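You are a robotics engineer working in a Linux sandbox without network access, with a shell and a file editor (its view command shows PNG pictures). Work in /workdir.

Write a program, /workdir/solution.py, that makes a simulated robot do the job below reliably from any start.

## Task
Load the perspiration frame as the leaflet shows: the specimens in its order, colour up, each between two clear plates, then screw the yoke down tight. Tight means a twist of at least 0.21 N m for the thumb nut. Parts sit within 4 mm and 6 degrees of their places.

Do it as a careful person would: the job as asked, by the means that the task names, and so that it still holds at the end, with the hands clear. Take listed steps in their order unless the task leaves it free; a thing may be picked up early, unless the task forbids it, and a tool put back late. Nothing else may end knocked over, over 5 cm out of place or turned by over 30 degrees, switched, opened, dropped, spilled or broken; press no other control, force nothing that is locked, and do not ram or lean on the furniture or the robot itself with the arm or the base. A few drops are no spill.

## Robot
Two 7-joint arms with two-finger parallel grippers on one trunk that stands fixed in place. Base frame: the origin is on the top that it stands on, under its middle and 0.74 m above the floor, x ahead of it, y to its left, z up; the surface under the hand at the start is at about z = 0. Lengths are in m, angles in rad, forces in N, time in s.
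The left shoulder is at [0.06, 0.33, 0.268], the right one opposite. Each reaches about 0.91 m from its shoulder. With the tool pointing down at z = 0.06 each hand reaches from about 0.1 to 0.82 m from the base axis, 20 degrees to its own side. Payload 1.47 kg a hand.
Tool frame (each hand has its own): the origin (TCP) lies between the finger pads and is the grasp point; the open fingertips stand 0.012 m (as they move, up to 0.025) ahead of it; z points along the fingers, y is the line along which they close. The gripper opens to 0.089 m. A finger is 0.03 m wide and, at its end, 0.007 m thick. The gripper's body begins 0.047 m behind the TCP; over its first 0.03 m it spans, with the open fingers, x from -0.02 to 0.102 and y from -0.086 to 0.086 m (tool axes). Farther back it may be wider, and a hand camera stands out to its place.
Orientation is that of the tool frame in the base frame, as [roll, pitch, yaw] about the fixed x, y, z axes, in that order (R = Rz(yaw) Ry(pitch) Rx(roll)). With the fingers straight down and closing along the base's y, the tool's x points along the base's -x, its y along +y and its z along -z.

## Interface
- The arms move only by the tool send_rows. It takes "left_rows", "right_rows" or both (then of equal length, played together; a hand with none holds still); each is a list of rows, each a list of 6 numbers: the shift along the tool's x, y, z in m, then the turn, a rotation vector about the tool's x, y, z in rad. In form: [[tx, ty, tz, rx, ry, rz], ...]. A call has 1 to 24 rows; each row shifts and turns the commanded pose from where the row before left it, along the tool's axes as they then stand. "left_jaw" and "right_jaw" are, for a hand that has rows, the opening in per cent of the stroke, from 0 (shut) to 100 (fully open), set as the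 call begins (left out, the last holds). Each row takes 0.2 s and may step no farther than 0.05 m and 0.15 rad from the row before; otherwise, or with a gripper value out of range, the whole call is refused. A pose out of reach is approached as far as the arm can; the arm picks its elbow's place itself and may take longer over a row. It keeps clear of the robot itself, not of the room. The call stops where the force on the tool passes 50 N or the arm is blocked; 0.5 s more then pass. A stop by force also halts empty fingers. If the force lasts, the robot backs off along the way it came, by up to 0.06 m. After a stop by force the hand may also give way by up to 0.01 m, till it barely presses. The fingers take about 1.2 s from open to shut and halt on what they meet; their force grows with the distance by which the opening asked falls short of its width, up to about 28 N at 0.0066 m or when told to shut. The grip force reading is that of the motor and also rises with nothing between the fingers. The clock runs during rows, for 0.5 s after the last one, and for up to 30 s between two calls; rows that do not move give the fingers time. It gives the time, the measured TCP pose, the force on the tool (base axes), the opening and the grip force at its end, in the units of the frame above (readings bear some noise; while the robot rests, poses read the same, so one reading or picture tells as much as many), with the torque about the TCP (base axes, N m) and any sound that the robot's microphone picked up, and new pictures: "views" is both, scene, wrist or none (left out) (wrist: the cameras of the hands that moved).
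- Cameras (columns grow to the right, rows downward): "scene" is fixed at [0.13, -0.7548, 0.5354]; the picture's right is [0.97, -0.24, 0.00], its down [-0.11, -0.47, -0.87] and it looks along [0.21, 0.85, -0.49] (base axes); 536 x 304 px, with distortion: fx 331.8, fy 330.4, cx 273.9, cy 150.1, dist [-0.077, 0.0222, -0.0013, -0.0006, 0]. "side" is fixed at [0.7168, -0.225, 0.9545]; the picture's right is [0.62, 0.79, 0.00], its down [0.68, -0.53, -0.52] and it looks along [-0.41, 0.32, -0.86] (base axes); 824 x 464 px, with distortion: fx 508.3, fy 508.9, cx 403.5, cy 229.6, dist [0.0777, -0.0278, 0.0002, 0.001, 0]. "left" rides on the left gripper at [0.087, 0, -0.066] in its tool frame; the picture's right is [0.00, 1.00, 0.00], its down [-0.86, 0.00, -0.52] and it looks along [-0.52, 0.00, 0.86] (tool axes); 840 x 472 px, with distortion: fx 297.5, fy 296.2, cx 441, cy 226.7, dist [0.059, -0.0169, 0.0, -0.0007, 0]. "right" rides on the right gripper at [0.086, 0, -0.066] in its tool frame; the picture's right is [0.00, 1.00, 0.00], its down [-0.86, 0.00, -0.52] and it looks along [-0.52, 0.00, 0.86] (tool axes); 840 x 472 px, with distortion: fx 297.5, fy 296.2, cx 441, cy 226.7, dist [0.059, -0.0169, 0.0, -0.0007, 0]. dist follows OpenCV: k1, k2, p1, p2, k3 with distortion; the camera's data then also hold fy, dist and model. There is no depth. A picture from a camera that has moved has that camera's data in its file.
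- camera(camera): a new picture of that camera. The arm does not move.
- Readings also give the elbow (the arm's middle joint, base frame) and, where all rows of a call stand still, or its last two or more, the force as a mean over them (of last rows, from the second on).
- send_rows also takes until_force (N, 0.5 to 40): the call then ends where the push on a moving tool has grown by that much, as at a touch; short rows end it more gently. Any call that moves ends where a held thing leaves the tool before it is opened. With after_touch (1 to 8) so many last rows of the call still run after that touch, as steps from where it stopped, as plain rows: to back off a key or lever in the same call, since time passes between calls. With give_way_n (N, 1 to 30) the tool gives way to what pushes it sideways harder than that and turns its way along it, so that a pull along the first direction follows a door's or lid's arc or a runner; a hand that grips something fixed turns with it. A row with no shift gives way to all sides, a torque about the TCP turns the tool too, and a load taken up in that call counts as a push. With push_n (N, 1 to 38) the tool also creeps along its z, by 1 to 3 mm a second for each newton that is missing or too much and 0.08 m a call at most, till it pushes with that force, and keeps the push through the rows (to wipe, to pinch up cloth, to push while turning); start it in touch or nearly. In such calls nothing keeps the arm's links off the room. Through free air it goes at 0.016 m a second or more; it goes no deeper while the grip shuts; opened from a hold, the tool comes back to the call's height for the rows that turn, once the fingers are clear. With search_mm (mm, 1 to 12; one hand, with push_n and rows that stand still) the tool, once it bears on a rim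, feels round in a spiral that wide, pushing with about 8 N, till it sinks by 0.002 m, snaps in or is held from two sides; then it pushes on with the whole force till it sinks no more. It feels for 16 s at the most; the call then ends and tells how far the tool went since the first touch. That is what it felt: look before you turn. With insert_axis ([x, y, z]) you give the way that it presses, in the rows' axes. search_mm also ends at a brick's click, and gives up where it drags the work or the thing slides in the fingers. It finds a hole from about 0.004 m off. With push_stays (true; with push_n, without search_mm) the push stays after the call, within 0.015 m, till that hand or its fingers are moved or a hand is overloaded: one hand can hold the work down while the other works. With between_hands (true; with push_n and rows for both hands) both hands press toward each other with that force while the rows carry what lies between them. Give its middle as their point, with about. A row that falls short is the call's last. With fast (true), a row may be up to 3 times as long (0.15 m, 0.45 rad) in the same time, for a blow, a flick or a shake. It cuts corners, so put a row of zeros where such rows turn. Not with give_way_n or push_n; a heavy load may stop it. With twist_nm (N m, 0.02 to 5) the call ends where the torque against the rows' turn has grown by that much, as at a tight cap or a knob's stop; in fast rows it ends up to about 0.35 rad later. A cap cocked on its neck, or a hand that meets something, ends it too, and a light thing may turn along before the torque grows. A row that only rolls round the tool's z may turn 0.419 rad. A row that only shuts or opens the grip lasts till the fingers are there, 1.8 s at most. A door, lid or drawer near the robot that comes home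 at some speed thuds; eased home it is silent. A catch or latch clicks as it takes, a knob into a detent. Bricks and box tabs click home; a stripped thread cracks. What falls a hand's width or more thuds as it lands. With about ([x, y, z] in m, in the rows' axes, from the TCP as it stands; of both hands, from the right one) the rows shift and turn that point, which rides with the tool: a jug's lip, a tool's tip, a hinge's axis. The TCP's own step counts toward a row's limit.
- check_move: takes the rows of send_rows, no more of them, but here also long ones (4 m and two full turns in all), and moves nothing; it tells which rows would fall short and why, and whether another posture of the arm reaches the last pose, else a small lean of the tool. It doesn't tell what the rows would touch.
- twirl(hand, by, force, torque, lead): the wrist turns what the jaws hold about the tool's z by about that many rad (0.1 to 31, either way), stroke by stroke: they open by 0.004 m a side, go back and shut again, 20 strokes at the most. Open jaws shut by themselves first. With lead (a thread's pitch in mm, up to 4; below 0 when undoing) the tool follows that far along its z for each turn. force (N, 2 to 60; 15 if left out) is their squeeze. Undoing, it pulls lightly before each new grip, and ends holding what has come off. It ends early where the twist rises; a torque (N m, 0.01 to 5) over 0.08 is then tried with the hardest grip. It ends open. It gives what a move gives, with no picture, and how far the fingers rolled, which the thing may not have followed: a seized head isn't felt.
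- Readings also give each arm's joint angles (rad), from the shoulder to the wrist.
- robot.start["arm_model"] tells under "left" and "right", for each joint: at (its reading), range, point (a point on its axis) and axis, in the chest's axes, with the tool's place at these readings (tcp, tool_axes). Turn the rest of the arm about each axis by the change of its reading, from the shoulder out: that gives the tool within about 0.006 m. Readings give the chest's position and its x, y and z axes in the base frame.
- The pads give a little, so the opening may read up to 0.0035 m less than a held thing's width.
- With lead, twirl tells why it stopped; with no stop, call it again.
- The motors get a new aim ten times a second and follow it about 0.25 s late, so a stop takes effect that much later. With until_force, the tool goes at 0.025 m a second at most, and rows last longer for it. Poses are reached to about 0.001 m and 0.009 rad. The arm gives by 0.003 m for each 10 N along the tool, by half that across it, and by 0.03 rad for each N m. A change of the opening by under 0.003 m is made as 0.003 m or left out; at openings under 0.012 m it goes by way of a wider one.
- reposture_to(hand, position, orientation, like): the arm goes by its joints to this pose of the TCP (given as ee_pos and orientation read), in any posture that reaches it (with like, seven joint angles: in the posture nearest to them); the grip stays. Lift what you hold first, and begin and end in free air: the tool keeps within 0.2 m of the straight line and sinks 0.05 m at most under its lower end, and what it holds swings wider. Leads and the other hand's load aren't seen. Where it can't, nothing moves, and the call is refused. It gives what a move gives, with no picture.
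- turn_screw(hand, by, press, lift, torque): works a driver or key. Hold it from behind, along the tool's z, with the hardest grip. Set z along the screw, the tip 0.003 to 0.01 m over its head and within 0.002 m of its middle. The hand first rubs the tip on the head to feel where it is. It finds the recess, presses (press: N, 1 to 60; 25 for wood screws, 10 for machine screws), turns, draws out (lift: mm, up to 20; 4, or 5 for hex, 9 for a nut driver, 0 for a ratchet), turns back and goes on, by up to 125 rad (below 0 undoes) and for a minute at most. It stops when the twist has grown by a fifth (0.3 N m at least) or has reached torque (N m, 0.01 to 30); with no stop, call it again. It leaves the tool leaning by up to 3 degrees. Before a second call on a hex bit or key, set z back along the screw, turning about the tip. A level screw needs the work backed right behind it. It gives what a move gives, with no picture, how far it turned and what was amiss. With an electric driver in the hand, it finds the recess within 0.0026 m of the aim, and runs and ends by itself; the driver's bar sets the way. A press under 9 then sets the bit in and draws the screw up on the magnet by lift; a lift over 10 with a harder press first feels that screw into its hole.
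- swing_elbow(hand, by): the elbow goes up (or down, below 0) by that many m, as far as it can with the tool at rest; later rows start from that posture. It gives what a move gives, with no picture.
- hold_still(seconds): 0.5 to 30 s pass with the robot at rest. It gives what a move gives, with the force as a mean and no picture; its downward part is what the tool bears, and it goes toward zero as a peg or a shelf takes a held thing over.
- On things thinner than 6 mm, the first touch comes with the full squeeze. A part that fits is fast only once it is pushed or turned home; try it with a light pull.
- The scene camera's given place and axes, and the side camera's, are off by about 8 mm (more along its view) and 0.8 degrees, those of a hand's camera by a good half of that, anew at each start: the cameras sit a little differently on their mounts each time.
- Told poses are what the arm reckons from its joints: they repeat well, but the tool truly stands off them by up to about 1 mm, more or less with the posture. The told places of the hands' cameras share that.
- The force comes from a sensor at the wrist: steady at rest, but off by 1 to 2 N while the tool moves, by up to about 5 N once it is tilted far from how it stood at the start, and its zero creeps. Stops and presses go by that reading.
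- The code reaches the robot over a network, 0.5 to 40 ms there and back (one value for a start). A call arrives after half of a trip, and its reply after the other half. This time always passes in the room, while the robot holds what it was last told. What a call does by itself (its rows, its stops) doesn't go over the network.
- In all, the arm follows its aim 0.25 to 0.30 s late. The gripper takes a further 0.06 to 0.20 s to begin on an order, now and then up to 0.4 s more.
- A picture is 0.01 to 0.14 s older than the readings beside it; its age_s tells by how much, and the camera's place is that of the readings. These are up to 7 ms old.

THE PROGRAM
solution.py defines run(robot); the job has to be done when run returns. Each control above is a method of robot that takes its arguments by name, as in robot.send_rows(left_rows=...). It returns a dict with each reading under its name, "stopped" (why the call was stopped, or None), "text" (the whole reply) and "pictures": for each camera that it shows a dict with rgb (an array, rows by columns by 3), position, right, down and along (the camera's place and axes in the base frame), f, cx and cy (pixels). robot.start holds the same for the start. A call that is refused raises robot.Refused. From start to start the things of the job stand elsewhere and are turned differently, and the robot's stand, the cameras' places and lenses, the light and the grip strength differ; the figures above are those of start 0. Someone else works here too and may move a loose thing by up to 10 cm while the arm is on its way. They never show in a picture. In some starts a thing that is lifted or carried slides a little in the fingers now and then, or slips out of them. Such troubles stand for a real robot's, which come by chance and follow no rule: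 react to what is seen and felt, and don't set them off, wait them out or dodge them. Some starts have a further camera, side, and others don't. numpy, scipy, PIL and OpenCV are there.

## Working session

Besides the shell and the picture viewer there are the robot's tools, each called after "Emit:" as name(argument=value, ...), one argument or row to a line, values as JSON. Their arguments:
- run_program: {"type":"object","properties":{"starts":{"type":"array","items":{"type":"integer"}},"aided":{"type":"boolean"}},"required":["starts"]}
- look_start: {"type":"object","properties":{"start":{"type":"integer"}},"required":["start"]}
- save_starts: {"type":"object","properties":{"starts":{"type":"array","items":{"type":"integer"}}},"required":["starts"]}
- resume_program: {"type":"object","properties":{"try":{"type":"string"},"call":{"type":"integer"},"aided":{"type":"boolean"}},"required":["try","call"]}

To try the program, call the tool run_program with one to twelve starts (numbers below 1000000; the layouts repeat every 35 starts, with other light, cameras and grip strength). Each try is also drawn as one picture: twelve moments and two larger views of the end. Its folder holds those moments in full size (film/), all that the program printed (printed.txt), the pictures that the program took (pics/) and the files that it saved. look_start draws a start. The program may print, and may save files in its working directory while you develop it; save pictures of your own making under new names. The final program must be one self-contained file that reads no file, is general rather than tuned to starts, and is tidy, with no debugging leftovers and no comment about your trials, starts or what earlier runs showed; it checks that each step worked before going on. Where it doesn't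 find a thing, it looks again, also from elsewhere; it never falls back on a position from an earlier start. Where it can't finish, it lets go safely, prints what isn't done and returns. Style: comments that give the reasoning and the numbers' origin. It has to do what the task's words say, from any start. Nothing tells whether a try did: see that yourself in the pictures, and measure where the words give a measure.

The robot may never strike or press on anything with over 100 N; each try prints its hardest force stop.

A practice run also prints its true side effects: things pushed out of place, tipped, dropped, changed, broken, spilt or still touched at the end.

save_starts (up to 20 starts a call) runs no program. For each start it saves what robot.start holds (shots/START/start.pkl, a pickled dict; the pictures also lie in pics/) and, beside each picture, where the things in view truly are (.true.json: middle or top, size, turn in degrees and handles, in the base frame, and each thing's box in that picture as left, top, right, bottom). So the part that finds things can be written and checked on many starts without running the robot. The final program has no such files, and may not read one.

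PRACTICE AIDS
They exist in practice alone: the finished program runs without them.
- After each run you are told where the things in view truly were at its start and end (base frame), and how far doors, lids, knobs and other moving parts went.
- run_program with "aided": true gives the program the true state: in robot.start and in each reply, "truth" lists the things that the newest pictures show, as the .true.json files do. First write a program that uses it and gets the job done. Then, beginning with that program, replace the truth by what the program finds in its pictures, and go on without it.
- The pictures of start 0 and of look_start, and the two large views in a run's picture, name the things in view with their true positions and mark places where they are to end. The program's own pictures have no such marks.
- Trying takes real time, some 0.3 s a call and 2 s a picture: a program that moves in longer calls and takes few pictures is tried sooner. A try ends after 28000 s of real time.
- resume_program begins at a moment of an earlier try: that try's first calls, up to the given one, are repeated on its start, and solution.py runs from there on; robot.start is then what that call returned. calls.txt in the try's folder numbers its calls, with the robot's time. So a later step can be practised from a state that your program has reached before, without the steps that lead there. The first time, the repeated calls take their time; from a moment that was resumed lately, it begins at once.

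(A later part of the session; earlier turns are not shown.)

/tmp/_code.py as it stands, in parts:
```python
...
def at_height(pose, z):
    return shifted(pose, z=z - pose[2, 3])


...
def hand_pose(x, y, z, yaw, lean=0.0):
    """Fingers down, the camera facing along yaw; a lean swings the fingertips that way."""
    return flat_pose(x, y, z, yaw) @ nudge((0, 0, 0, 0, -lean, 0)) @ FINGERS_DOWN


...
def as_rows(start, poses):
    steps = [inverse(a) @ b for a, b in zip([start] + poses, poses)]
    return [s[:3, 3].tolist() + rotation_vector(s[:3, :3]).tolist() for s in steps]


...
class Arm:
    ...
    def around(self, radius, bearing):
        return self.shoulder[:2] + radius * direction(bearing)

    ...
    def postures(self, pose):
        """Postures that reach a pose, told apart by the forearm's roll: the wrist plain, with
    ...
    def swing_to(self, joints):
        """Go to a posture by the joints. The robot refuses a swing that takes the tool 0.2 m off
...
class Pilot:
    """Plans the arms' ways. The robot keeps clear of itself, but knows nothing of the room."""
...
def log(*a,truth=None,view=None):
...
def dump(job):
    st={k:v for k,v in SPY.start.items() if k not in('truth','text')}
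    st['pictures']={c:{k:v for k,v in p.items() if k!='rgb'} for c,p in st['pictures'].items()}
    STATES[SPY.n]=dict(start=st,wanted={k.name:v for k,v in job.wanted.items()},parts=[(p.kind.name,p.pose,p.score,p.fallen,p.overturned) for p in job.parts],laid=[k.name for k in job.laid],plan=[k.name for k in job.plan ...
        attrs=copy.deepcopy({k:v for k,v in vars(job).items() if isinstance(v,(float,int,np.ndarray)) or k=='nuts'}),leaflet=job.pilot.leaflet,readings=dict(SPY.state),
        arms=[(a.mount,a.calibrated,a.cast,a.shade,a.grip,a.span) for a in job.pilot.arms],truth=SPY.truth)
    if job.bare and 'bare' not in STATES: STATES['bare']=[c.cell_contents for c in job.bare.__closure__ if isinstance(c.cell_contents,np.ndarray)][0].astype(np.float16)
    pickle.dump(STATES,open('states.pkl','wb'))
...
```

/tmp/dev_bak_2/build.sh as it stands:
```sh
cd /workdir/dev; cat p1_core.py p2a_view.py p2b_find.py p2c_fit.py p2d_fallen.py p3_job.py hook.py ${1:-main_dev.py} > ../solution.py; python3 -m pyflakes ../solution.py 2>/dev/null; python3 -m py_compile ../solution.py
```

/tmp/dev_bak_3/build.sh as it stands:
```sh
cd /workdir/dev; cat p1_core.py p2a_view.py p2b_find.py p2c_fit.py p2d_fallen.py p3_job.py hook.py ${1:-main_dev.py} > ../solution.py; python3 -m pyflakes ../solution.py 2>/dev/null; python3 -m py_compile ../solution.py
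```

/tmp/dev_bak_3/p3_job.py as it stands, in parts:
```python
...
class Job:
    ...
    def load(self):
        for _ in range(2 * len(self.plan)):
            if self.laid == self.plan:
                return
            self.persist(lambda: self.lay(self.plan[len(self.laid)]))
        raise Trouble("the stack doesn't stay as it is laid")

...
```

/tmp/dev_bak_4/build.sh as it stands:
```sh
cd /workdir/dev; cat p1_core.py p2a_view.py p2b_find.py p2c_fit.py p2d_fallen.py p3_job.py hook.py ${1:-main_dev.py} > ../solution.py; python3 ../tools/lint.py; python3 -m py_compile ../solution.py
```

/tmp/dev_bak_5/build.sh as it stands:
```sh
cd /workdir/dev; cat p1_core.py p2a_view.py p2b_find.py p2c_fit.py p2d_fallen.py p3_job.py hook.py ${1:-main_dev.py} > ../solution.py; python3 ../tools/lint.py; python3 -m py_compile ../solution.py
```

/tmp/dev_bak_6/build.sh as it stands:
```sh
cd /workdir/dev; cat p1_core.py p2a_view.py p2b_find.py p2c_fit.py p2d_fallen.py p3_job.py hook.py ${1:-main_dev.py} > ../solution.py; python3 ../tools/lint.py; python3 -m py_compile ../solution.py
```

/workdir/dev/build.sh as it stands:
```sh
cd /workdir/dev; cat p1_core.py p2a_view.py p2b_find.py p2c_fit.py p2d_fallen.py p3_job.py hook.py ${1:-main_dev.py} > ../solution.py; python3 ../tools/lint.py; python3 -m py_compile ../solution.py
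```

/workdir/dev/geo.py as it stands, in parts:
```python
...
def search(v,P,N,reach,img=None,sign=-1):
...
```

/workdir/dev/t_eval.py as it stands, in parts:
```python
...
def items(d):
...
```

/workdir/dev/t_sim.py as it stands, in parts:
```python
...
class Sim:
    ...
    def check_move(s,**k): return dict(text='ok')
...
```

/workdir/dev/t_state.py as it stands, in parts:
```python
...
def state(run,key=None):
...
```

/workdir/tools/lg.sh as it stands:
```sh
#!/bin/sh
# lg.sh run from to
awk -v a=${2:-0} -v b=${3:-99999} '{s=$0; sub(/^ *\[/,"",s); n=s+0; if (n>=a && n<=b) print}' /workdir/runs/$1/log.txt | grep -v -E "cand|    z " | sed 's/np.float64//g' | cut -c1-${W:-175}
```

```bash
cd /workdir; echo == 50; W=150 tools/lg.sh 034_start50 | grep -v "^\[[0-9]*\]   \(size\|low\|aim\|frame\|inspect\|laid\|calib\)" | cut -c1-120 | awk '/LAY yellow/{p=1} p' | head -24;  grep -c check: runs/034_start*/log.txt
```

```text
== 50
[427] LAY yellow specimen
  [431] check:  7: the arm would meet the other arm; short by 0.031 m and 0.087 rad; no cl
  [432] check:  7: the arm would meet the other arm; short by 0.037 m and 0.14 rad; no cle
[432]   reposture left [ 1.39 -0.72 -0.    2.65 -0.    1.22  1.07] inf 0.2
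  [438] check:  6: the arm would meet the other arm; short by 0.046 m and 0.0 rad; no clea
  [439] check:  6: the arm would meet the other arm; short by 0.046 m and 0.0 rad; no clea
  [440] check:  5: the arm would meet the other arm; short by 0.038 m and 0.384 rad; no cl
  [441] check:  5: the arm would meet the other arm; short by 0.038 m and 0.384 rad; no cl
[441]   reposture left [ 0.86 -0.8   0.43  2.63  0.32  1.28  0.75] inf 0.2
  [444] check:  6: the arm would meet the other arm; short by 0.048 m and 0.0 rad; no clea
  [445] check:  6: the arm would meet the other arm; short by 0.048 m and 0.0 rad; no clea
  [446] check:  5: the arm would meet the other arm; short by 0.039 m and 0.401 rad; no cl
  [447] check:  5: the arm would meet the other arm; short by 0.039 m and 0.401 rad; no cl
[447]   reposture left [ 1.39 -0.72 -0.    2.65 -0.    1.22 -2.07] inf 0.2
[449]   NOTE no swing [-0.28 -1.7   0.81  2.5   0.99  2.12  3.06]
[449]   reposture left [ 0.86 -0.8   0.43  2.63  0.32  1.28 -2.39] inf 0.2
[450]   NOTE no swing [-0.28 -1.71  0.81  2.5   0.99  2.12  3.06]
[450]   reposture left [ 1.93 -0.8  -0.43  2.63 -0.32  1.28  1.38] inf 1.9
[452]   NOTE no swing [-0.68 -2.02  0.61  2.45  1.06  2.51  3.05]
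[452]   reposture left [-1.   -0.72 -0.    2.65 -0.    1.22  2.34] inf 0.0
[453]   IK left 11 [-0.68 -2.02  0.61  2.45  1.06  2.51  3.05] [-0.68 -2.02  0.61  2.45  1.06  2.51  3.05] [-0.25 -1.67 
[457]   reposture right [ 2.12 -0.41 -1.03  2.23  2.76 -1.16 -1.52] inf 2.2
  [464] check:  10: the arm would meet the robot's body; short by 0.011 m and 0.0 rad; no 
  [465] check:  10: the arm would meet the robot's body; short by 0.011 m and 0.0 rad; no 
runs/034_start37/log.txt:19
runs/034_start38/log.txt:0
runs/034_start39/log.txt:0
runs/034_start45/log.txt:0
runs/034_start50/log.txt:294
runs/034_start56/log.txt:80
runs/034_start57/log.txt:2
runs/034_start59/log.txt:461
runs/034_start61/log.txt:306
runs/034_start63/log.txt:33
runs/034_start64/log.txt:96
runs/034_start67/log.txt:538
```

```bash
cd /workdir; echo == 61; W=130 tools/lg.sh 034_start61 | grep -v "^\[[0-9]*\]   \(size\|low\|aim\|frame\|inspect\|laid\|calib\)" | head -40
```

```text
== 61
  [2] reposture right [ 0.46 -0.03  0.04  1.56 -0.02  1.6  -2.36] [0.525, -0.019, -0.023, 1.555, -0.016, 1.609, -2.36]
[20] survey [0.51 0.14] []
[25]   read [[0.103, 0.0, 0.0, 0.0], [0.006, 0.0, 0.0, 0.083], [0.002, 0.11, 0.0, 0.0], [0.003, 0.002, 0.067, 0.0]]
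[25] LAY clear plate
[35]   reposture left [ 0.41 -1.34  0.06  2.98 -0.02  1.42  0.73] 1.8 0.0
[40] calibrated left 0.34589900122533407 [ 0.3 -6.7 -2.3 -0.3  0.1  0.2] [222.5 263.3   0.    0.    0.  144.7]
[54]   NOTE set aside [411.5 267.    1.4] 0.0222
[56]   holds [((2.5), [0.0, 0.0, -0.0, 0.0]), ((2.5), [3.142, 0.0, -0.0, 0.0]), ((2.36), [0.0, 0.014, -0.0, 0.0])]
  [67] check:  7: the arm would meet the other arm; short by 0.01 m and 0.227 rad; no cle
  [68] check:  7: the arm would meet the other arm; short by 0.01 m and 0.227 rad; no cle
  [72] check:  2: the arm would meet the other arm; short by 0.007 m and 0.209 rad; no cl
  [73] check:  2: the arm would meet the other arm; short by 0.007 m and 0.209 rad; no cl
  [74] check:  2: the arm would meet the other arm; short by 0.008 m and 0.471 rad; no cl
  [75] check:  2: the arm would meet the other arm; short by 0.008 m and 0.471 rad; no cl
  [76] check:  2: the arm would meet the other arm; short by 0.008 m and 0.279 rad; no cl
  [77] check:  2: the arm would meet the other arm; short by 0.008 m and 0.279 rad; no cl
[77]   reposture right [ 0.79  0.46  0.61  1.62 -0.28  1.03 -0.01] inf 0.7
[78] calibrated right 0.4198216987772113 [-1.  -3.2 -6.7 -0.4 -0.1 -0. ] [222.3 264.1   0.    0.    0.  145. ]
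[84]   NOTE look again clear plate
  [99] check:  7: the arm would meet the other arm; short by 0.019 m and 0.227 rad; anoth
  [100] check:  7: the arm would meet the other arm; short by 0.021 m and 0.244 rad; anoth
  [101] check:  6: the arm would meet the other arm; short by 0.004 m and 0.017 rad; no cl
  [102] check:  6: the arm would meet the other arm; short by 0.004 m and 0.017 rad; no cl
  [103] check:  6: the arm would meet the other arm; short by 0.025 m and 0.087 rad; no cl
  [104] check:  6: the arm would meet the other arm; short by 0.025 m and 0.087 rad; no cl
[104]   reposture right [ 0.87  0.95  0.34  0.72 -0.27  1.51 -0.69] inf 0.0
  [106] reposture right [ 0.87  0.95  0.34  0.72 -0.27  1.51 -0.69] [0.845, 0.962, 0.394, 0.716, -0.323, 1.511, -0.679]
  [107] check:  7: the arm would meet the other arm; short by 0.021 m and 0.227 rad; anoth
  [108] check:  7: the arm would meet the other arm; short by 0.022 m and 0.262 rad; anoth
  [109] check:  6: the arm would meet the other arm; short by 0.011 m and 0.035 rad; no cl
  [110] check:  6: the arm would meet the other arm; short by 0.014 m and 0.052 rad; no cl
  [111] check:  6: the arm would meet the other arm; short by 0.025 m and 0.087 rad; no cl
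  [112] check:  6: the arm would meet the other arm; short by 0.025 m and 0.087 rad; no cl
[112]   reposture right [ 1.06  0.94 -0.17  0.73  0.14  1.49 -0.83] inf 1.2
  [115] check:  7: the arm would meet the other arm; short by 0.019 m and 0.209 rad; anoth
  [116] check:  7: the arm would meet the other arm; short by 0.021 m and 0.244 rad; anoth
  [117] check:  6: the arm would meet the other arm; short by 0.011 m and 0.035 rad; no cl
  [118] check:  6: the arm would meet the other arm; short by 0.012 m and 0.035 rad; no cl
  [119] check:  6: the arm would meet the other arm; short by 0.025 m and 0.087 rad; no cl
  [120] check:  6: the arm would meet the other arm; short by 0.025 m and 0.087 rad; no cl
```

```bash
cd /workdir; for r in 026 031; do grep -c check: runs/${r}_start*/log.txt | tr '\n' ' ' | sed 's/runs.//g; s/.log.txt//g'; echo; done; python3 - <<'E'
import pickle,numpy as np
S=pickle.load(open('/workdir/shots/26/start.pkl','rb'))
m=S['arm_model']['left']; np.set_printoptions(precision=3,suppress=True)
print(np.array(m['at'])); print(np.array(m['point'])+[0,0,.268]); print(np.array(m['axis']))
E
```

```text
026_start10:0 026_start15:0 026_start20:0 026_start21:11 026_start22:0 026_start24:1 026_start26:10 026_start4:0 
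031_start10:108 031_start15:44 031_start21:30 031_start26:14 031_start28:94 031_start29:61 031_start32:179 031_start4:4 
[-0.822 -0.638  0.367  2.242  0.215  1.507  2.605]
[[ 0.06   0.33   0.268]
 [ 0.06   0.33   0.268]
 [-0.059  0.202  0.504]
 [-0.018  0.218  0.533]
 [ 0.288  0.381  0.586]
 [ 0.288  0.381  0.586]
 [ 0.354  0.42   0.489]]
[[ 0.     0.    -1.   ]
 [-0.732  0.681  0.   ]
 [ 0.405  0.436 -0.803]
 [-0.487  0.847  0.213]
 [-0.858 -0.51   0.064]
 [-0.511  0.86   0.   ]
 [ 0.    -0.     1.   ]]
```

View /workdir/runs/034_start61/film.png

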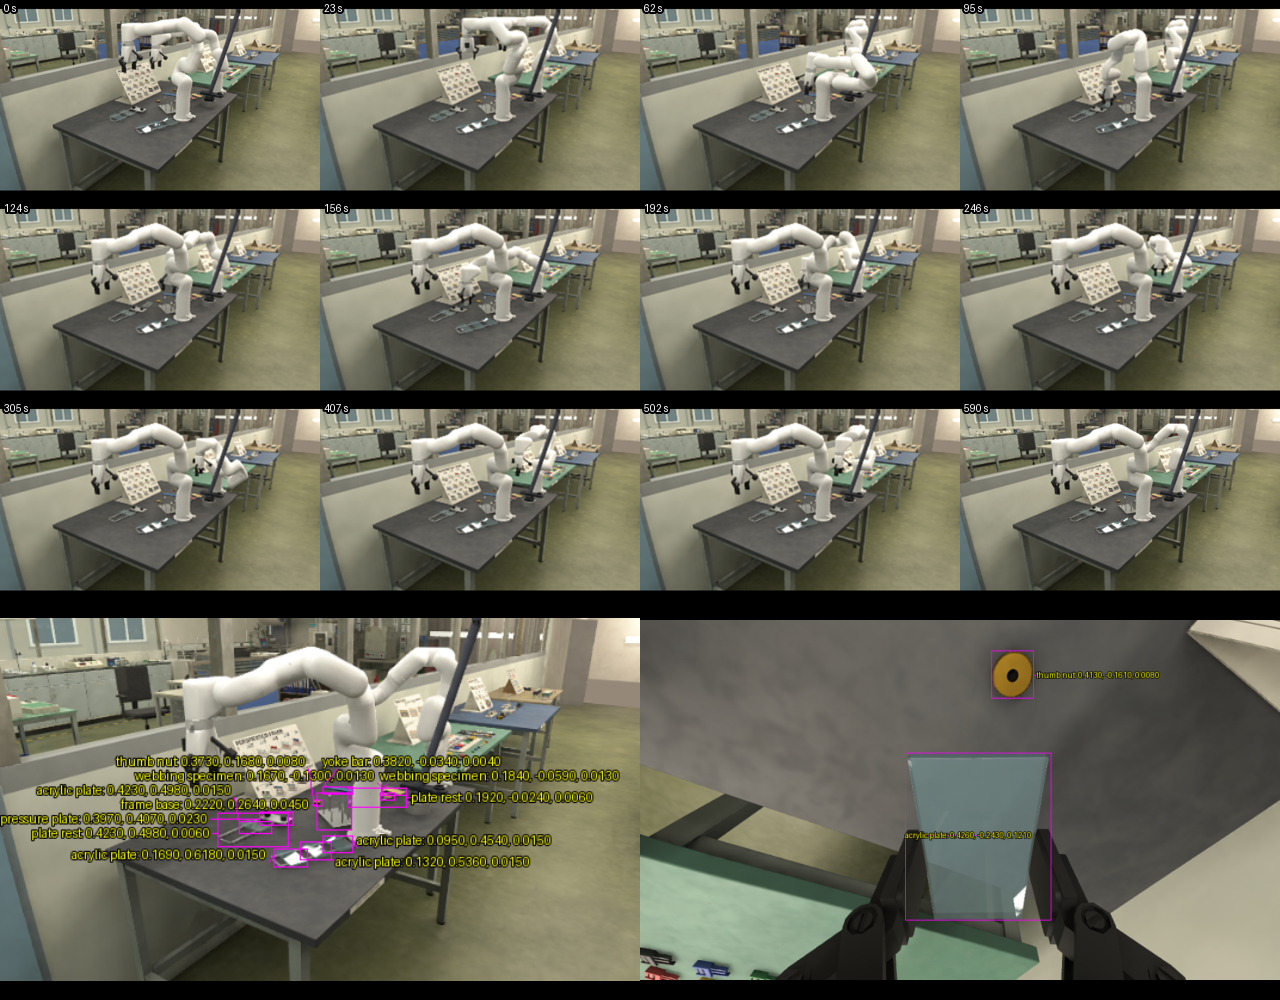

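```bash
cd /workdir; cat > dev/m_probe.py <<'E'

def run(robot):
    import re
    P=Pilot(robot); out=[]
    for parked,prober in (P.arms,P.arms[::-1]):
        o=parked.outward
        for a in P.arms: P.run(a,[at_height(a.pose,.36)],gap=.06)
        parked.swing_to(np.array([-1.0,0,0,1.6,0,np.pi-1.6,0.]))
        q=prober.postures(hand_pose(.38,0,.3,o*1.0))[0]; prober.swing_to(q)
        for spin in (0,.75,1.5,2.0,-.75,-1.5,-2.25,-2.9):
            q=np.array([-1.0-spin*1.0,0,spin,1.6,0,np.pi-1.6,0.])
            if abs(q[0])>3.03: continue
            try: parked.swing_to(q)
            except Exception as e: print(e); continue
            for b in (-1.3,-.85,-.4):
                for z,yaw in ((.03,0),(.14,0),(.14,np.pi/2),(.25,0)):
                    bb=o*b; h=bb+yaw*o
                    p0=hand_pose(*parked.around(.33,bb),z,h); p1=hand_pose(*parked.around(.06,bb),z,h)
                    poses=[at_height(p0,.3),p0,p1]
                    t=robot.check_move(**{prober.side+'_rows':as_rows(prober.pose,poses)})['text']
                    out.append(dict(parked=parked.side,q=parked.joints,qp=prober.joints,poses=poses,text=t,b=b,z=z,yaw=yaw,spin=spin))
        parked.swing_to(np.array([-1.0,0,0,1.6,0,np.pi-1.6,0.]))
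        prober.swing_to(np.array([-0.6,0,0,1.6,0,np.pi-1.6,0.]))
    st={k:v for k,v in robot.start.items() if k not in('truth','text')}; st['pictures']={c:{k:v for k,v in p.items() if k!='rgb'} for c,p in st['pictures'].items()}
    pickle.dump((st,out),open('probe.pkl','wb')); print(out[0]['text'][:400])
E
sh dev/build.sh m_probe.py; python3 - <<'E'
import pickle,numpy as np
S=pickle.load(open('/workdir/shots/26/start.pkl','rb'))
m=S['arm_model']['right']; np.set_printoptions(precision=3,suppress=True)
print(np.array(m['at'])); print(np.array(m['axis'])[:3])
E
```

```text
[ 0.583  0.181  0.14   1.499 -0.026  1.463 -2.416]
[[ 0.     0.     1.   ]
 [-0.551  0.835  0.   ]
 [ 0.151  0.099  0.984]]
```

Emit:
run_program(
  starts=[26],
)

```text
start 26: the program ran to its end; ended at 106 s after 241 calls; force stops 0; side effects: none; picture: runs/035_start26/film.png
truly, at the start (base frame, m): frame base middle [0.222, 0.264, 0.045], turned 145.0 degrees; acrylic plate middle [0.095, 0.454, 0.015], turned -24.0 degrees; webbing specimen middle [0.184, -0.059, 0.013], turned -13.0 degrees; acrylic plate middle [0.132, 0.536, 0.015], turned -24.0 degrees; webbing specimen middle [0.217, 0.084, 0.013], turned -13.0 degrees; acrylic plate middle [0.169, 0.618, 0.015], turned -24.0 degrees; webbing specimen middle [0.167, -0.13, 0.013], turned -13.0 degrees; acrylic plate middle [0.423, 0.498, 0.015], turned -4.0 degrees; webbing specimen middle [0.201, 0.013, 0.013], turned -13.0 degrees; acrylic plate middle [0.429, 0.588, 0.015], turned -4.0 degrees; pressure plate middle [0.397, 0.407, 0.023], turned 5.0 degrees; yoke bar middle [0.382, -0.034, 0.004], turned -172.0 degrees; thumb nut middle [0.373, 0.168, 0.008], turned -136.0 degrees; thumb nut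 middle [0.413, -0.161, 0.008], turned 140.0 degrees; leaflet middle [0.606, 0.13, 0.133], turned -90.0 degrees; plate rest middle [0.423, 0.498, 0.006], turned -94.0 degrees
truly, at the end (base frame, m): frame base middle [0.222, 0.264, 0.045], turned 145.0 degrees; acrylic plate middle [0.095, 0.454, 0.015], turned -24.0 degrees; webbing specimen middle [0.184, -0.059, 0.013], turned -13.0 degrees; acrylic plate middle [0.132, 0.536, 0.015], turned -24.0 degrees; webbing specimen middle [0.217, 0.084, 0.013], turned -13.0 degrees; acrylic plate middle [0.169, 0.618, 0.015], turned -24.0 degrees; webbing specimen middle [0.167, -0.13, 0.013], turned -13.0 degrees; acrylic plate middle [0.423, 0.498, 0.015], turned -4.0 degrees; webbing specimen middle [0.201, 0.013, 0.013], turned -13.0 degrees; acrylic plate middle [0.429, 0.588, 0.015], turned -4.0 degrees; pressure plate middle [0.397, 0.407, 0.023], turned 5.0 degrees; yoke bar middle [0.382, -0.034, 0.004], turned -172.0 degrees; thumb nut middle [0.373, 0.168, 0.008], turned -136.0 degrees; thumb nut middle [0.413, -0.161, 0.008], turned 140.0 degrees; plate rest middle [0.423, 0.498, 0.006], turned -94.0 degrees
right hand would fall short: row 1, 2, 3 (row 1: the arm would meet the robot's body; short by 0.15 m and 1.484 rad; no clear posture reaches the last pose from here)
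```

```bash
cd /workdir; python3 - <<'E'
import pickle,re,numpy as np
st,out=pickle.load(open('runs/035_start26/probe.pkl','rb'))
last=None
for o in out:
    k=(o['parked'],o['spin'])
    if k!=last: print('\n',o['parked'],np.round(o['q'][:3],2),end=' '); last=k
    m=re.search(r'\(row (\d): (.*?); short by (\S+) m',o['text'])
    if o['z']==.03: print('|',end=' ')
    print('--' if not m else ('%.3f'%(.06+float(m[3])) if m[1]=='3' else 'row'+m[1])+('o' if 'other' in m[2] else 'b' if 'body' in m[2] else '?'),end=' ')
E
```

```text
 left [-0.92  0.   -0.08] | row1b row1b row1b row1b | row1b row1b 0.244b row1b | row1? row1? 0.184o row1? 
 left [-0.92  0.   -0.08] | row1b row1b row1b row1b | row1b row1b 0.244b row1b | row1? row1? 0.182o row1? 
 left [-0.92  0.   -0.08] | row1b row1b row1b row1b | row1b row1b 0.244b row1b | row1? row1? 0.182o row1? 
 left [-0.92  0.   -0.08] | row1b row1b row1b row1b | row1b row1b 0.244b row1b | row1? row1? 0.182o row1? 
 left [-0.92  0.   -0.08] | row1b row1b row1b row1b | row1b row1b 0.244b row1b | row1? row1? 0.182o row1? 
 left [-0.92  0.   -0.08] | row1b row1b row1b row1b | row1b row1b 0.244b row1b | row1? row1? 0.182o row1? 
 left [-0.92  0.   -0.08] | row1b row1b row1b row1b | row1b row1b 0.244b row1b | row1? row1? 0.182o row1? 
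 left [-0.92  0.   -0.08] | row1b row1b row1b row1b | row1b row1b 0.244b row1b | row1? row1? 0.182o row1? 
 right [-0.25  0.   -0.76] | row1b row1b row1b row1b | row1b row1b 0.246b row1b | row1? row1? 0.168o row1? 
 right [-0.25  0.   -0.76] | row1b row1b row1b row1b | row1b row1b 0.246b row1b | row1? row1? 0.168o row1? 
 right [-0.25  0.   -0.76] | row1b row1b row1b row1b | row1b row1b 0.246b row1b | row1? row1? 0.168o row1? 
 right [-0.25  0.   -0.76] | row1b row1b row1b row1b | row1b row1b 0.246b row1b | row1? row1? 0.168o row1? 
 right [-0.25  0.   -0.76] | row1b row1b row1b row1b | row1b row1b 0.246b row1b | row1? row1? 0.168o row1? 
 right [-0.25  0.   -0.76] | row1b row1b row1b row1b | row1b row1b 0.246b row1b | row1? row1? 0.168o row1? 
 right [-0.25  0.   -0.76] | row1b row1b row1b row1b | row1b row1b 0.246b row1b | row1? row1? 0.168o row1? 
 right [-0.25  0.   -0.76] | row1b row1b row1b row1b | row1b row1b 0.246b row1b | row1? row1? 0.168o row1? 
```

```bash
cd /workdir; python3 - <<'E'
import pickle,re,numpy as np
st,out=pickle.load(open('runs/035_start26/probe.pkl','rb'))
print(np.round(out[0]['qp'],2))
for o in out[:12]: print(o['b'],o['z'],round(o['yaw'],1),o['poses'][0][:2,3].round(2),o['text'][28:150])
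E
```

```text
[ 0.67 -0.07  0.13  1.91  0.01  1.3   2.94]
-1.3 0.03 0 [0.15 0.01]  row 1, 2, 3 (row 1: the arm would meet the robot's body; short by 0.15 m and 1.484 rad; no clear posture reaches the last
-1.3 0.14 0 [0.15 0.01]  row 1, 2, 3 (row 1: the arm would meet the robot's body; short by 0.15 m and 1.484 rad; no clear posture reaches the last
-1.3 0.14 1.6 [0.15 0.01]  row 1, 2, 3 (row 1: the arm would meet the robot's body; short by 0.032 m and 0.105 rad; no clear posture reaches the las
-1.3 0.25 0 [0.15 0.01]  row 1, 2, 3 (row 1: the arm would meet the robot's body; short by 0.15 m and 1.484 rad; no clear posture reaches the last
-0.85 0.03 0 [0.28 0.08]  row 1, 2, 3 (row 1: the arm would meet the robot's body; short by 0.076 m and 1.065 rad; no clear posture reaches the las
-0.85 0.14 0 [0.28 0.08]  row 1, 2, 3 (row 1: the arm would meet the robot's body; short by 0.076 m and 1.065 rad; no clear posture reaches the las
-0.85 0.14 1.6 [0.28 0.08]  row 3 (row 3: the arm would meet the robot's body; short by 0.184 m and 0.0 rad; no clear posture reaches the last pose f
-0.85 0.25 0 [0.28 0.08]  row 1, 2, 3 (row 1: the arm would meet the robot's body; short by 0.076 m and 1.065 rad; no clear posture reaches the las
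-0.4 0.03 0 [0.36 0.2 ]  row 1, 2, 3 (row 1: joint 7 at its end (1 is at the shoulder); short by 0.099 m and 0.681 rad; no clear posture reaches t
-0.4 0.14 0 [0.36 0.2 ]  row 1, 2, 3 (row 1: joint 7 at its end (1 is at the shoulder); short by 0.099 m and 0.681 rad; no clear posture reaches t
-0.4 0.14 1.6 [0.36 0.2 ]  row 3 (row 3: the arm would meet the other arm; short by 0.124 m and 0.0 rad; no clear posture reaches the last pose from
-0.4 0.25 0 [0.36 0.2 ]  row 1, 2, 3 (row 1: joint 7 at its end (1 is at the shoulder); short by 0.099 m and 0.681 rad; no clear posture reaches t
```

```bash
cd /workdir
grep -n -E "twirl|on stud|NOTE" runs/034_start45/log.txt | sed -n '/twirl/,$p' | cut -d: -f2- | cut -c1-140 | head -42
```

```text
[604]   twirl 0.0625 0.05 False 2.007 3 2.0
[614]   NOTE look again thumb nut
[637]   twirl -0.0625 0.05 False 2.007 2 2.0
[642]   on stud 0.98 h 7.2 [ 0.1 -0.9  0.4] | true [-1.3 -0.3] foot 0.2 yaw -69.7 tilt 0
[645]   twirl 0.0625 0.05 False 14.992 8 17.0
[650]   on stud 1.0 h 4.3 [ 0.4 -0.4  0.5] | true [-1.2  0.1] foot 0.1 yaw -32.7 tilt 0
[653]   twirl 0.0625 0.05 False 14.207 6 31.2
[659]   on stud 1.0 h 7.0 [ 0.4 -0.3  0.2] | true [0.1 1.2] foot 0.4 yaw 2.0 tilt 0
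[662]   twirl -0.0625 0.05 False 14.992 8 17.0
[667]   on stud 1.0 h 3.8 [ 0.1 -0.1  0. ] | true [0.4 1. ] foot 0.6 yaw 43.0 tilt 0
[670]   twirl -0.0625 0.05 False 12.741 8 29.7
[676]   on stud 1.0 h 1.6 [ 0.1 -0.1  0.3] | true [0.4 1. ] foot -0.2 yaw 36.0 tilt 0
[679]   twirl -0.0625 0.05 False 1.449 2 31.2
[684]   on stud 1.0 h 1.3 [ 0.1 -0.1  0.3] | true [0.4 0.9] foot 0.1 yaw -48.0 tilt 0
[687]   twirl -0.0625 0.32 False 3.002 2 34.2
[692]   on stud 1.0 h 1.6 [ 0.6 -0.4  0.6] | true [-1.4  0. ] foot -0.2 yaw 53.3 tilt 0
[695]   twirl 0.0625 0.32 False 3.002 3 34.2
[701]   on stud 1.0 h 0.9 [ 0.2 -0.3  0.5] | true [0.2 1.1] foot -0.5 yaw -38.0 tilt 0
[704]   twirl -0.0625 0.32 False 3.002 2 37.2
[709]   on stud 1.0 h 1.1 [ 0.3 -0.1  0.7] | true [-1.1 -0.3] foot -0.7 yaw 61.3 tilt 0
[712]   twirl 0.0625 0.32 False 3.002 3 37.2
[718]   on stud 1.0 h 0.1 [0.2 0.  0.3] | true [0.3 0.9] foot 0.3 yaw -30.0 tilt 0
[721]   twirl -0.0625 0.32 False 3.002 2 40.2
[726]   on stud 1.0 h 0.2 [ 0.1 -0.3  0.4] | true [-0.9 -0. ] foot 0.2 yaw 69.3 tilt 0
[729]   twirl 0.0625 0.32 False 3.002 3 40.2
[735]   on stud 1.0 h -0.1 [ 0.2 -0.1  0.1] | true [0.3 1. ] foot -0.5 yaw 48.0 tilt 0
[738]   twirl -0.0625 0.32 False 3.002 2 43.2
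[743]   on stud 1.0 h -0.1 [ 0.3 -0.3  0.1] | true [-1.1  0. ] foot -0.5 yaw -11.7 tilt 0
[746]   twirl 0.0625 0.32 False 3.002 3 43.2
[752]   on stud 1.0 h -0.2 [ 0.  -0.2  0. ] | true [0.6 0.1] foot -0.4 yaw 48.0 tilt 0
[755]   twirl -0.0625 0.32 False 3.002 2 46.2
[760]   on stud 1.0 h 0.1 [ 0.2 -0.5  0.3] | true [-1.1  0.2] foot -0.7 yaw -15.7 tilt 0
[763]   twirl 0.0625 0.32 False 3.002 4 46.2
[769]   on stud 1.0 h -0.1 [ 0.1 -0.2  0.1] | true [0.5 0.1] foot -0.5 yaw 47.0 tilt 0
[772]   twirl -0.0625 0.32 False 3.002 4 49.2
[777]   on stud 1.0 h -0.0 [ 0.1 -0.6  0.2] | true [-1.   0.3] foot -0.6 yaw -17.7 tilt 0
[780]   twirl 0.0625 0.32 False 3.002 4 49.2
[786]   on stud 1.0 h -0.1 [-0.1 -0.2  0.1] | true [0.8 0.1] foot -0.5 yaw 46.0 tilt 0
[789]   twirl -0.0625 0.32 False 3.002 2 52.2
[794]   on stud 1.0 h -0.1 [ 0.1 -0.9  0.1] | true [-1.   0.6] foot -0.5 yaw -18.7 tilt 0
[797]   twirl 0.0625 0.32 False 3.002 3 52.2
[803]   on stud 1.0 h -0.2 [-0.3 -0.2 -0. ] | true [0.9 0.1] foot -0.4 yaw 45.0 tilt 0
```

```bash
cd /workdir; grep -n "twirl" runs/034_start45/calls.txt | sed -n '12,15p' | cut -c1-400; grep -E "twir" runs/034_start45/trace.txt | sed -n '12,16p'| cut -c1-220; for s in 38 57 63; do grep -E "twirl" runs/034_start$s/log.txt | tail -8 | cut -c1-200; done; grep -E "send . 1 " runs/034_start45/trace.txt | head -3 | cut -c1-150; python3 - <<'E'
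import pickle
for s in (45,38,57,63,67):
    L=pickle.load(open(f'/workdir/runs/034_start{s}/log.pkl','rb'))
    print(s,max(l['state']['left_finger_force'] for l in L),max(l['state']['right_finger_force'] for l in L))
E
```

```text
721:721 1490.6 s twirl
729:729 1518.2 s twirl
738:738 1542.0 s twirl
746:746 1568.6 s twirl
721 twir r 0 {'by': 3.0, 'lead': 1.25, 'torque': 0.32} t1490.6 [ 519.4 -161.6  107.7] [-0.1 -0.1  0.1] gap 46.1 [ 0.39  0.23 -0.04  2.13  0.02  0.79  0.32] 
729 twir r 0 {'by': 3.0, 'lead': 1.25, 'torque': 0.32} t1518.2 [ 395.2 -146.5  107.9] [-0.3 -0.3  0.3] gap 44.6 [ 0.36 -0.1   0.14  2.53  0.02  0.7   1.  ] 
738 twir r 0 {'by': 3.0, 'lead': 1.25, 'torque': 0.32} t1542.0 [ 519.3 -162.   107.9] [-0.2 -0.3  0.2] gap 44.6 [ 0.37  0.22 -0.02  2.13  0.01  0.78  0.33] 
746 twir r 0 {'by': 3.0, 'lead': 1.25, 'torque': 0.32} t1568.6 [ 394.3 -145.9  107.1] [-0.1 -0.3  0.1] gap 44.3 [ 0.35 -0.09  0.15  2.53  0.02  0.71  1.01] 
755 twir r 0 {'by': 3.0, 'lead': 1.25, 'torque': 0.32} t1592.0 [ 519.5 -161.2  107.5] [-0.2 -0.4  0.1] gap 43.9 [ 0.38  0.23 -0.02  2.13  0.01  0.78  0.33] 
[658]   twirl -0.0625 0.32 False 3.002 2 35.8
[672]   twirl 0.0625 0.32 False 3.002 2 37.2
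[685]   twirl -0.0625 0.32 False 3.002 2 38.8
[699]   twirl 0.0625 0.32 False 3.002 2 40.2
  [712] twirl stopped: the twist at the wrist rose to the torque asked for
[712]   twirl -0.0625 0.32 True 0.297 2 39.1
  [726] twirl stopped: the twist at the wrist rose to the torque asked for
[726]   twirl 0.0625 0.32 True 0.017 2 40.2
[697]   twirl -0.0625 0.32 False 3.002 2 40.2
[706]   twirl 0.0625 0.32 False 3.002 6 43.2
  [714] twirl stopped: the twist at the wrist rose to the torque asked for
[714]   twirl -0.0625 0.32 True 0.017 2 40.2
  [722] twirl stopped: the twist at the wrist rose to the torque asked for
[722]   twirl 0.0625 0.32 True 1.03 4 44.2
  [730] twirl stopped: the twist at the wrist rose to the torque asked for
[730]   twirl -0.0625 0.32 True 0.017 2 40.2
[771]   twirl 0.0625 0.32 False 3.002 2 37.2
  [779] twirl stopped: the twist at the wrist rose to the torque asked for
[779]   twirl -0.0625 0.32 True 2.304 4 38.5
[788]   twirl 0.0625 0.32 False 3.002 2 40.2
  [796] twirl stopped: the twist at the wrist rose to the torque asked for
[796]   twirl -0.0625 0.32 True 0.017 2 38.6
  [804] twirl stopped: the twist at the wrist rose to the torque asked for
[804]   twirl 0.0625 0.32 True 0.367 2 40.6
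45 send l 1 {'left_jaw': 56.24194932569333} t79.4 [ 196.4 -101.7   33.5] [-0.5  0.   0.3] gap 58.0 [ 1.48  0.3  -0.21  2.31  0.12  0.55  2.56] 
78 send l 1 {'left_jaw': 80.98987626546682} t118.0 [ 458.2 -152.1   35.1] [-0.3  0.1  0.2] gap 72.0 [ 0.98  0.76 -0.12  1.52  0.11  0.86  0.69] 
104 send r 1 {'right_jaw': 35.99544349730211} t171.8 [687.4 -64.2  34.9] [0.1 0.3 0.3] gap 40.0 [ 0.19  1.    0.35  1.13 -0.34  1.07  2.13] 
45 21.2 21.1
38 0.2 28.1
57 27.8 27.6
63 0.2 27.7
67 28.2 0.3
```

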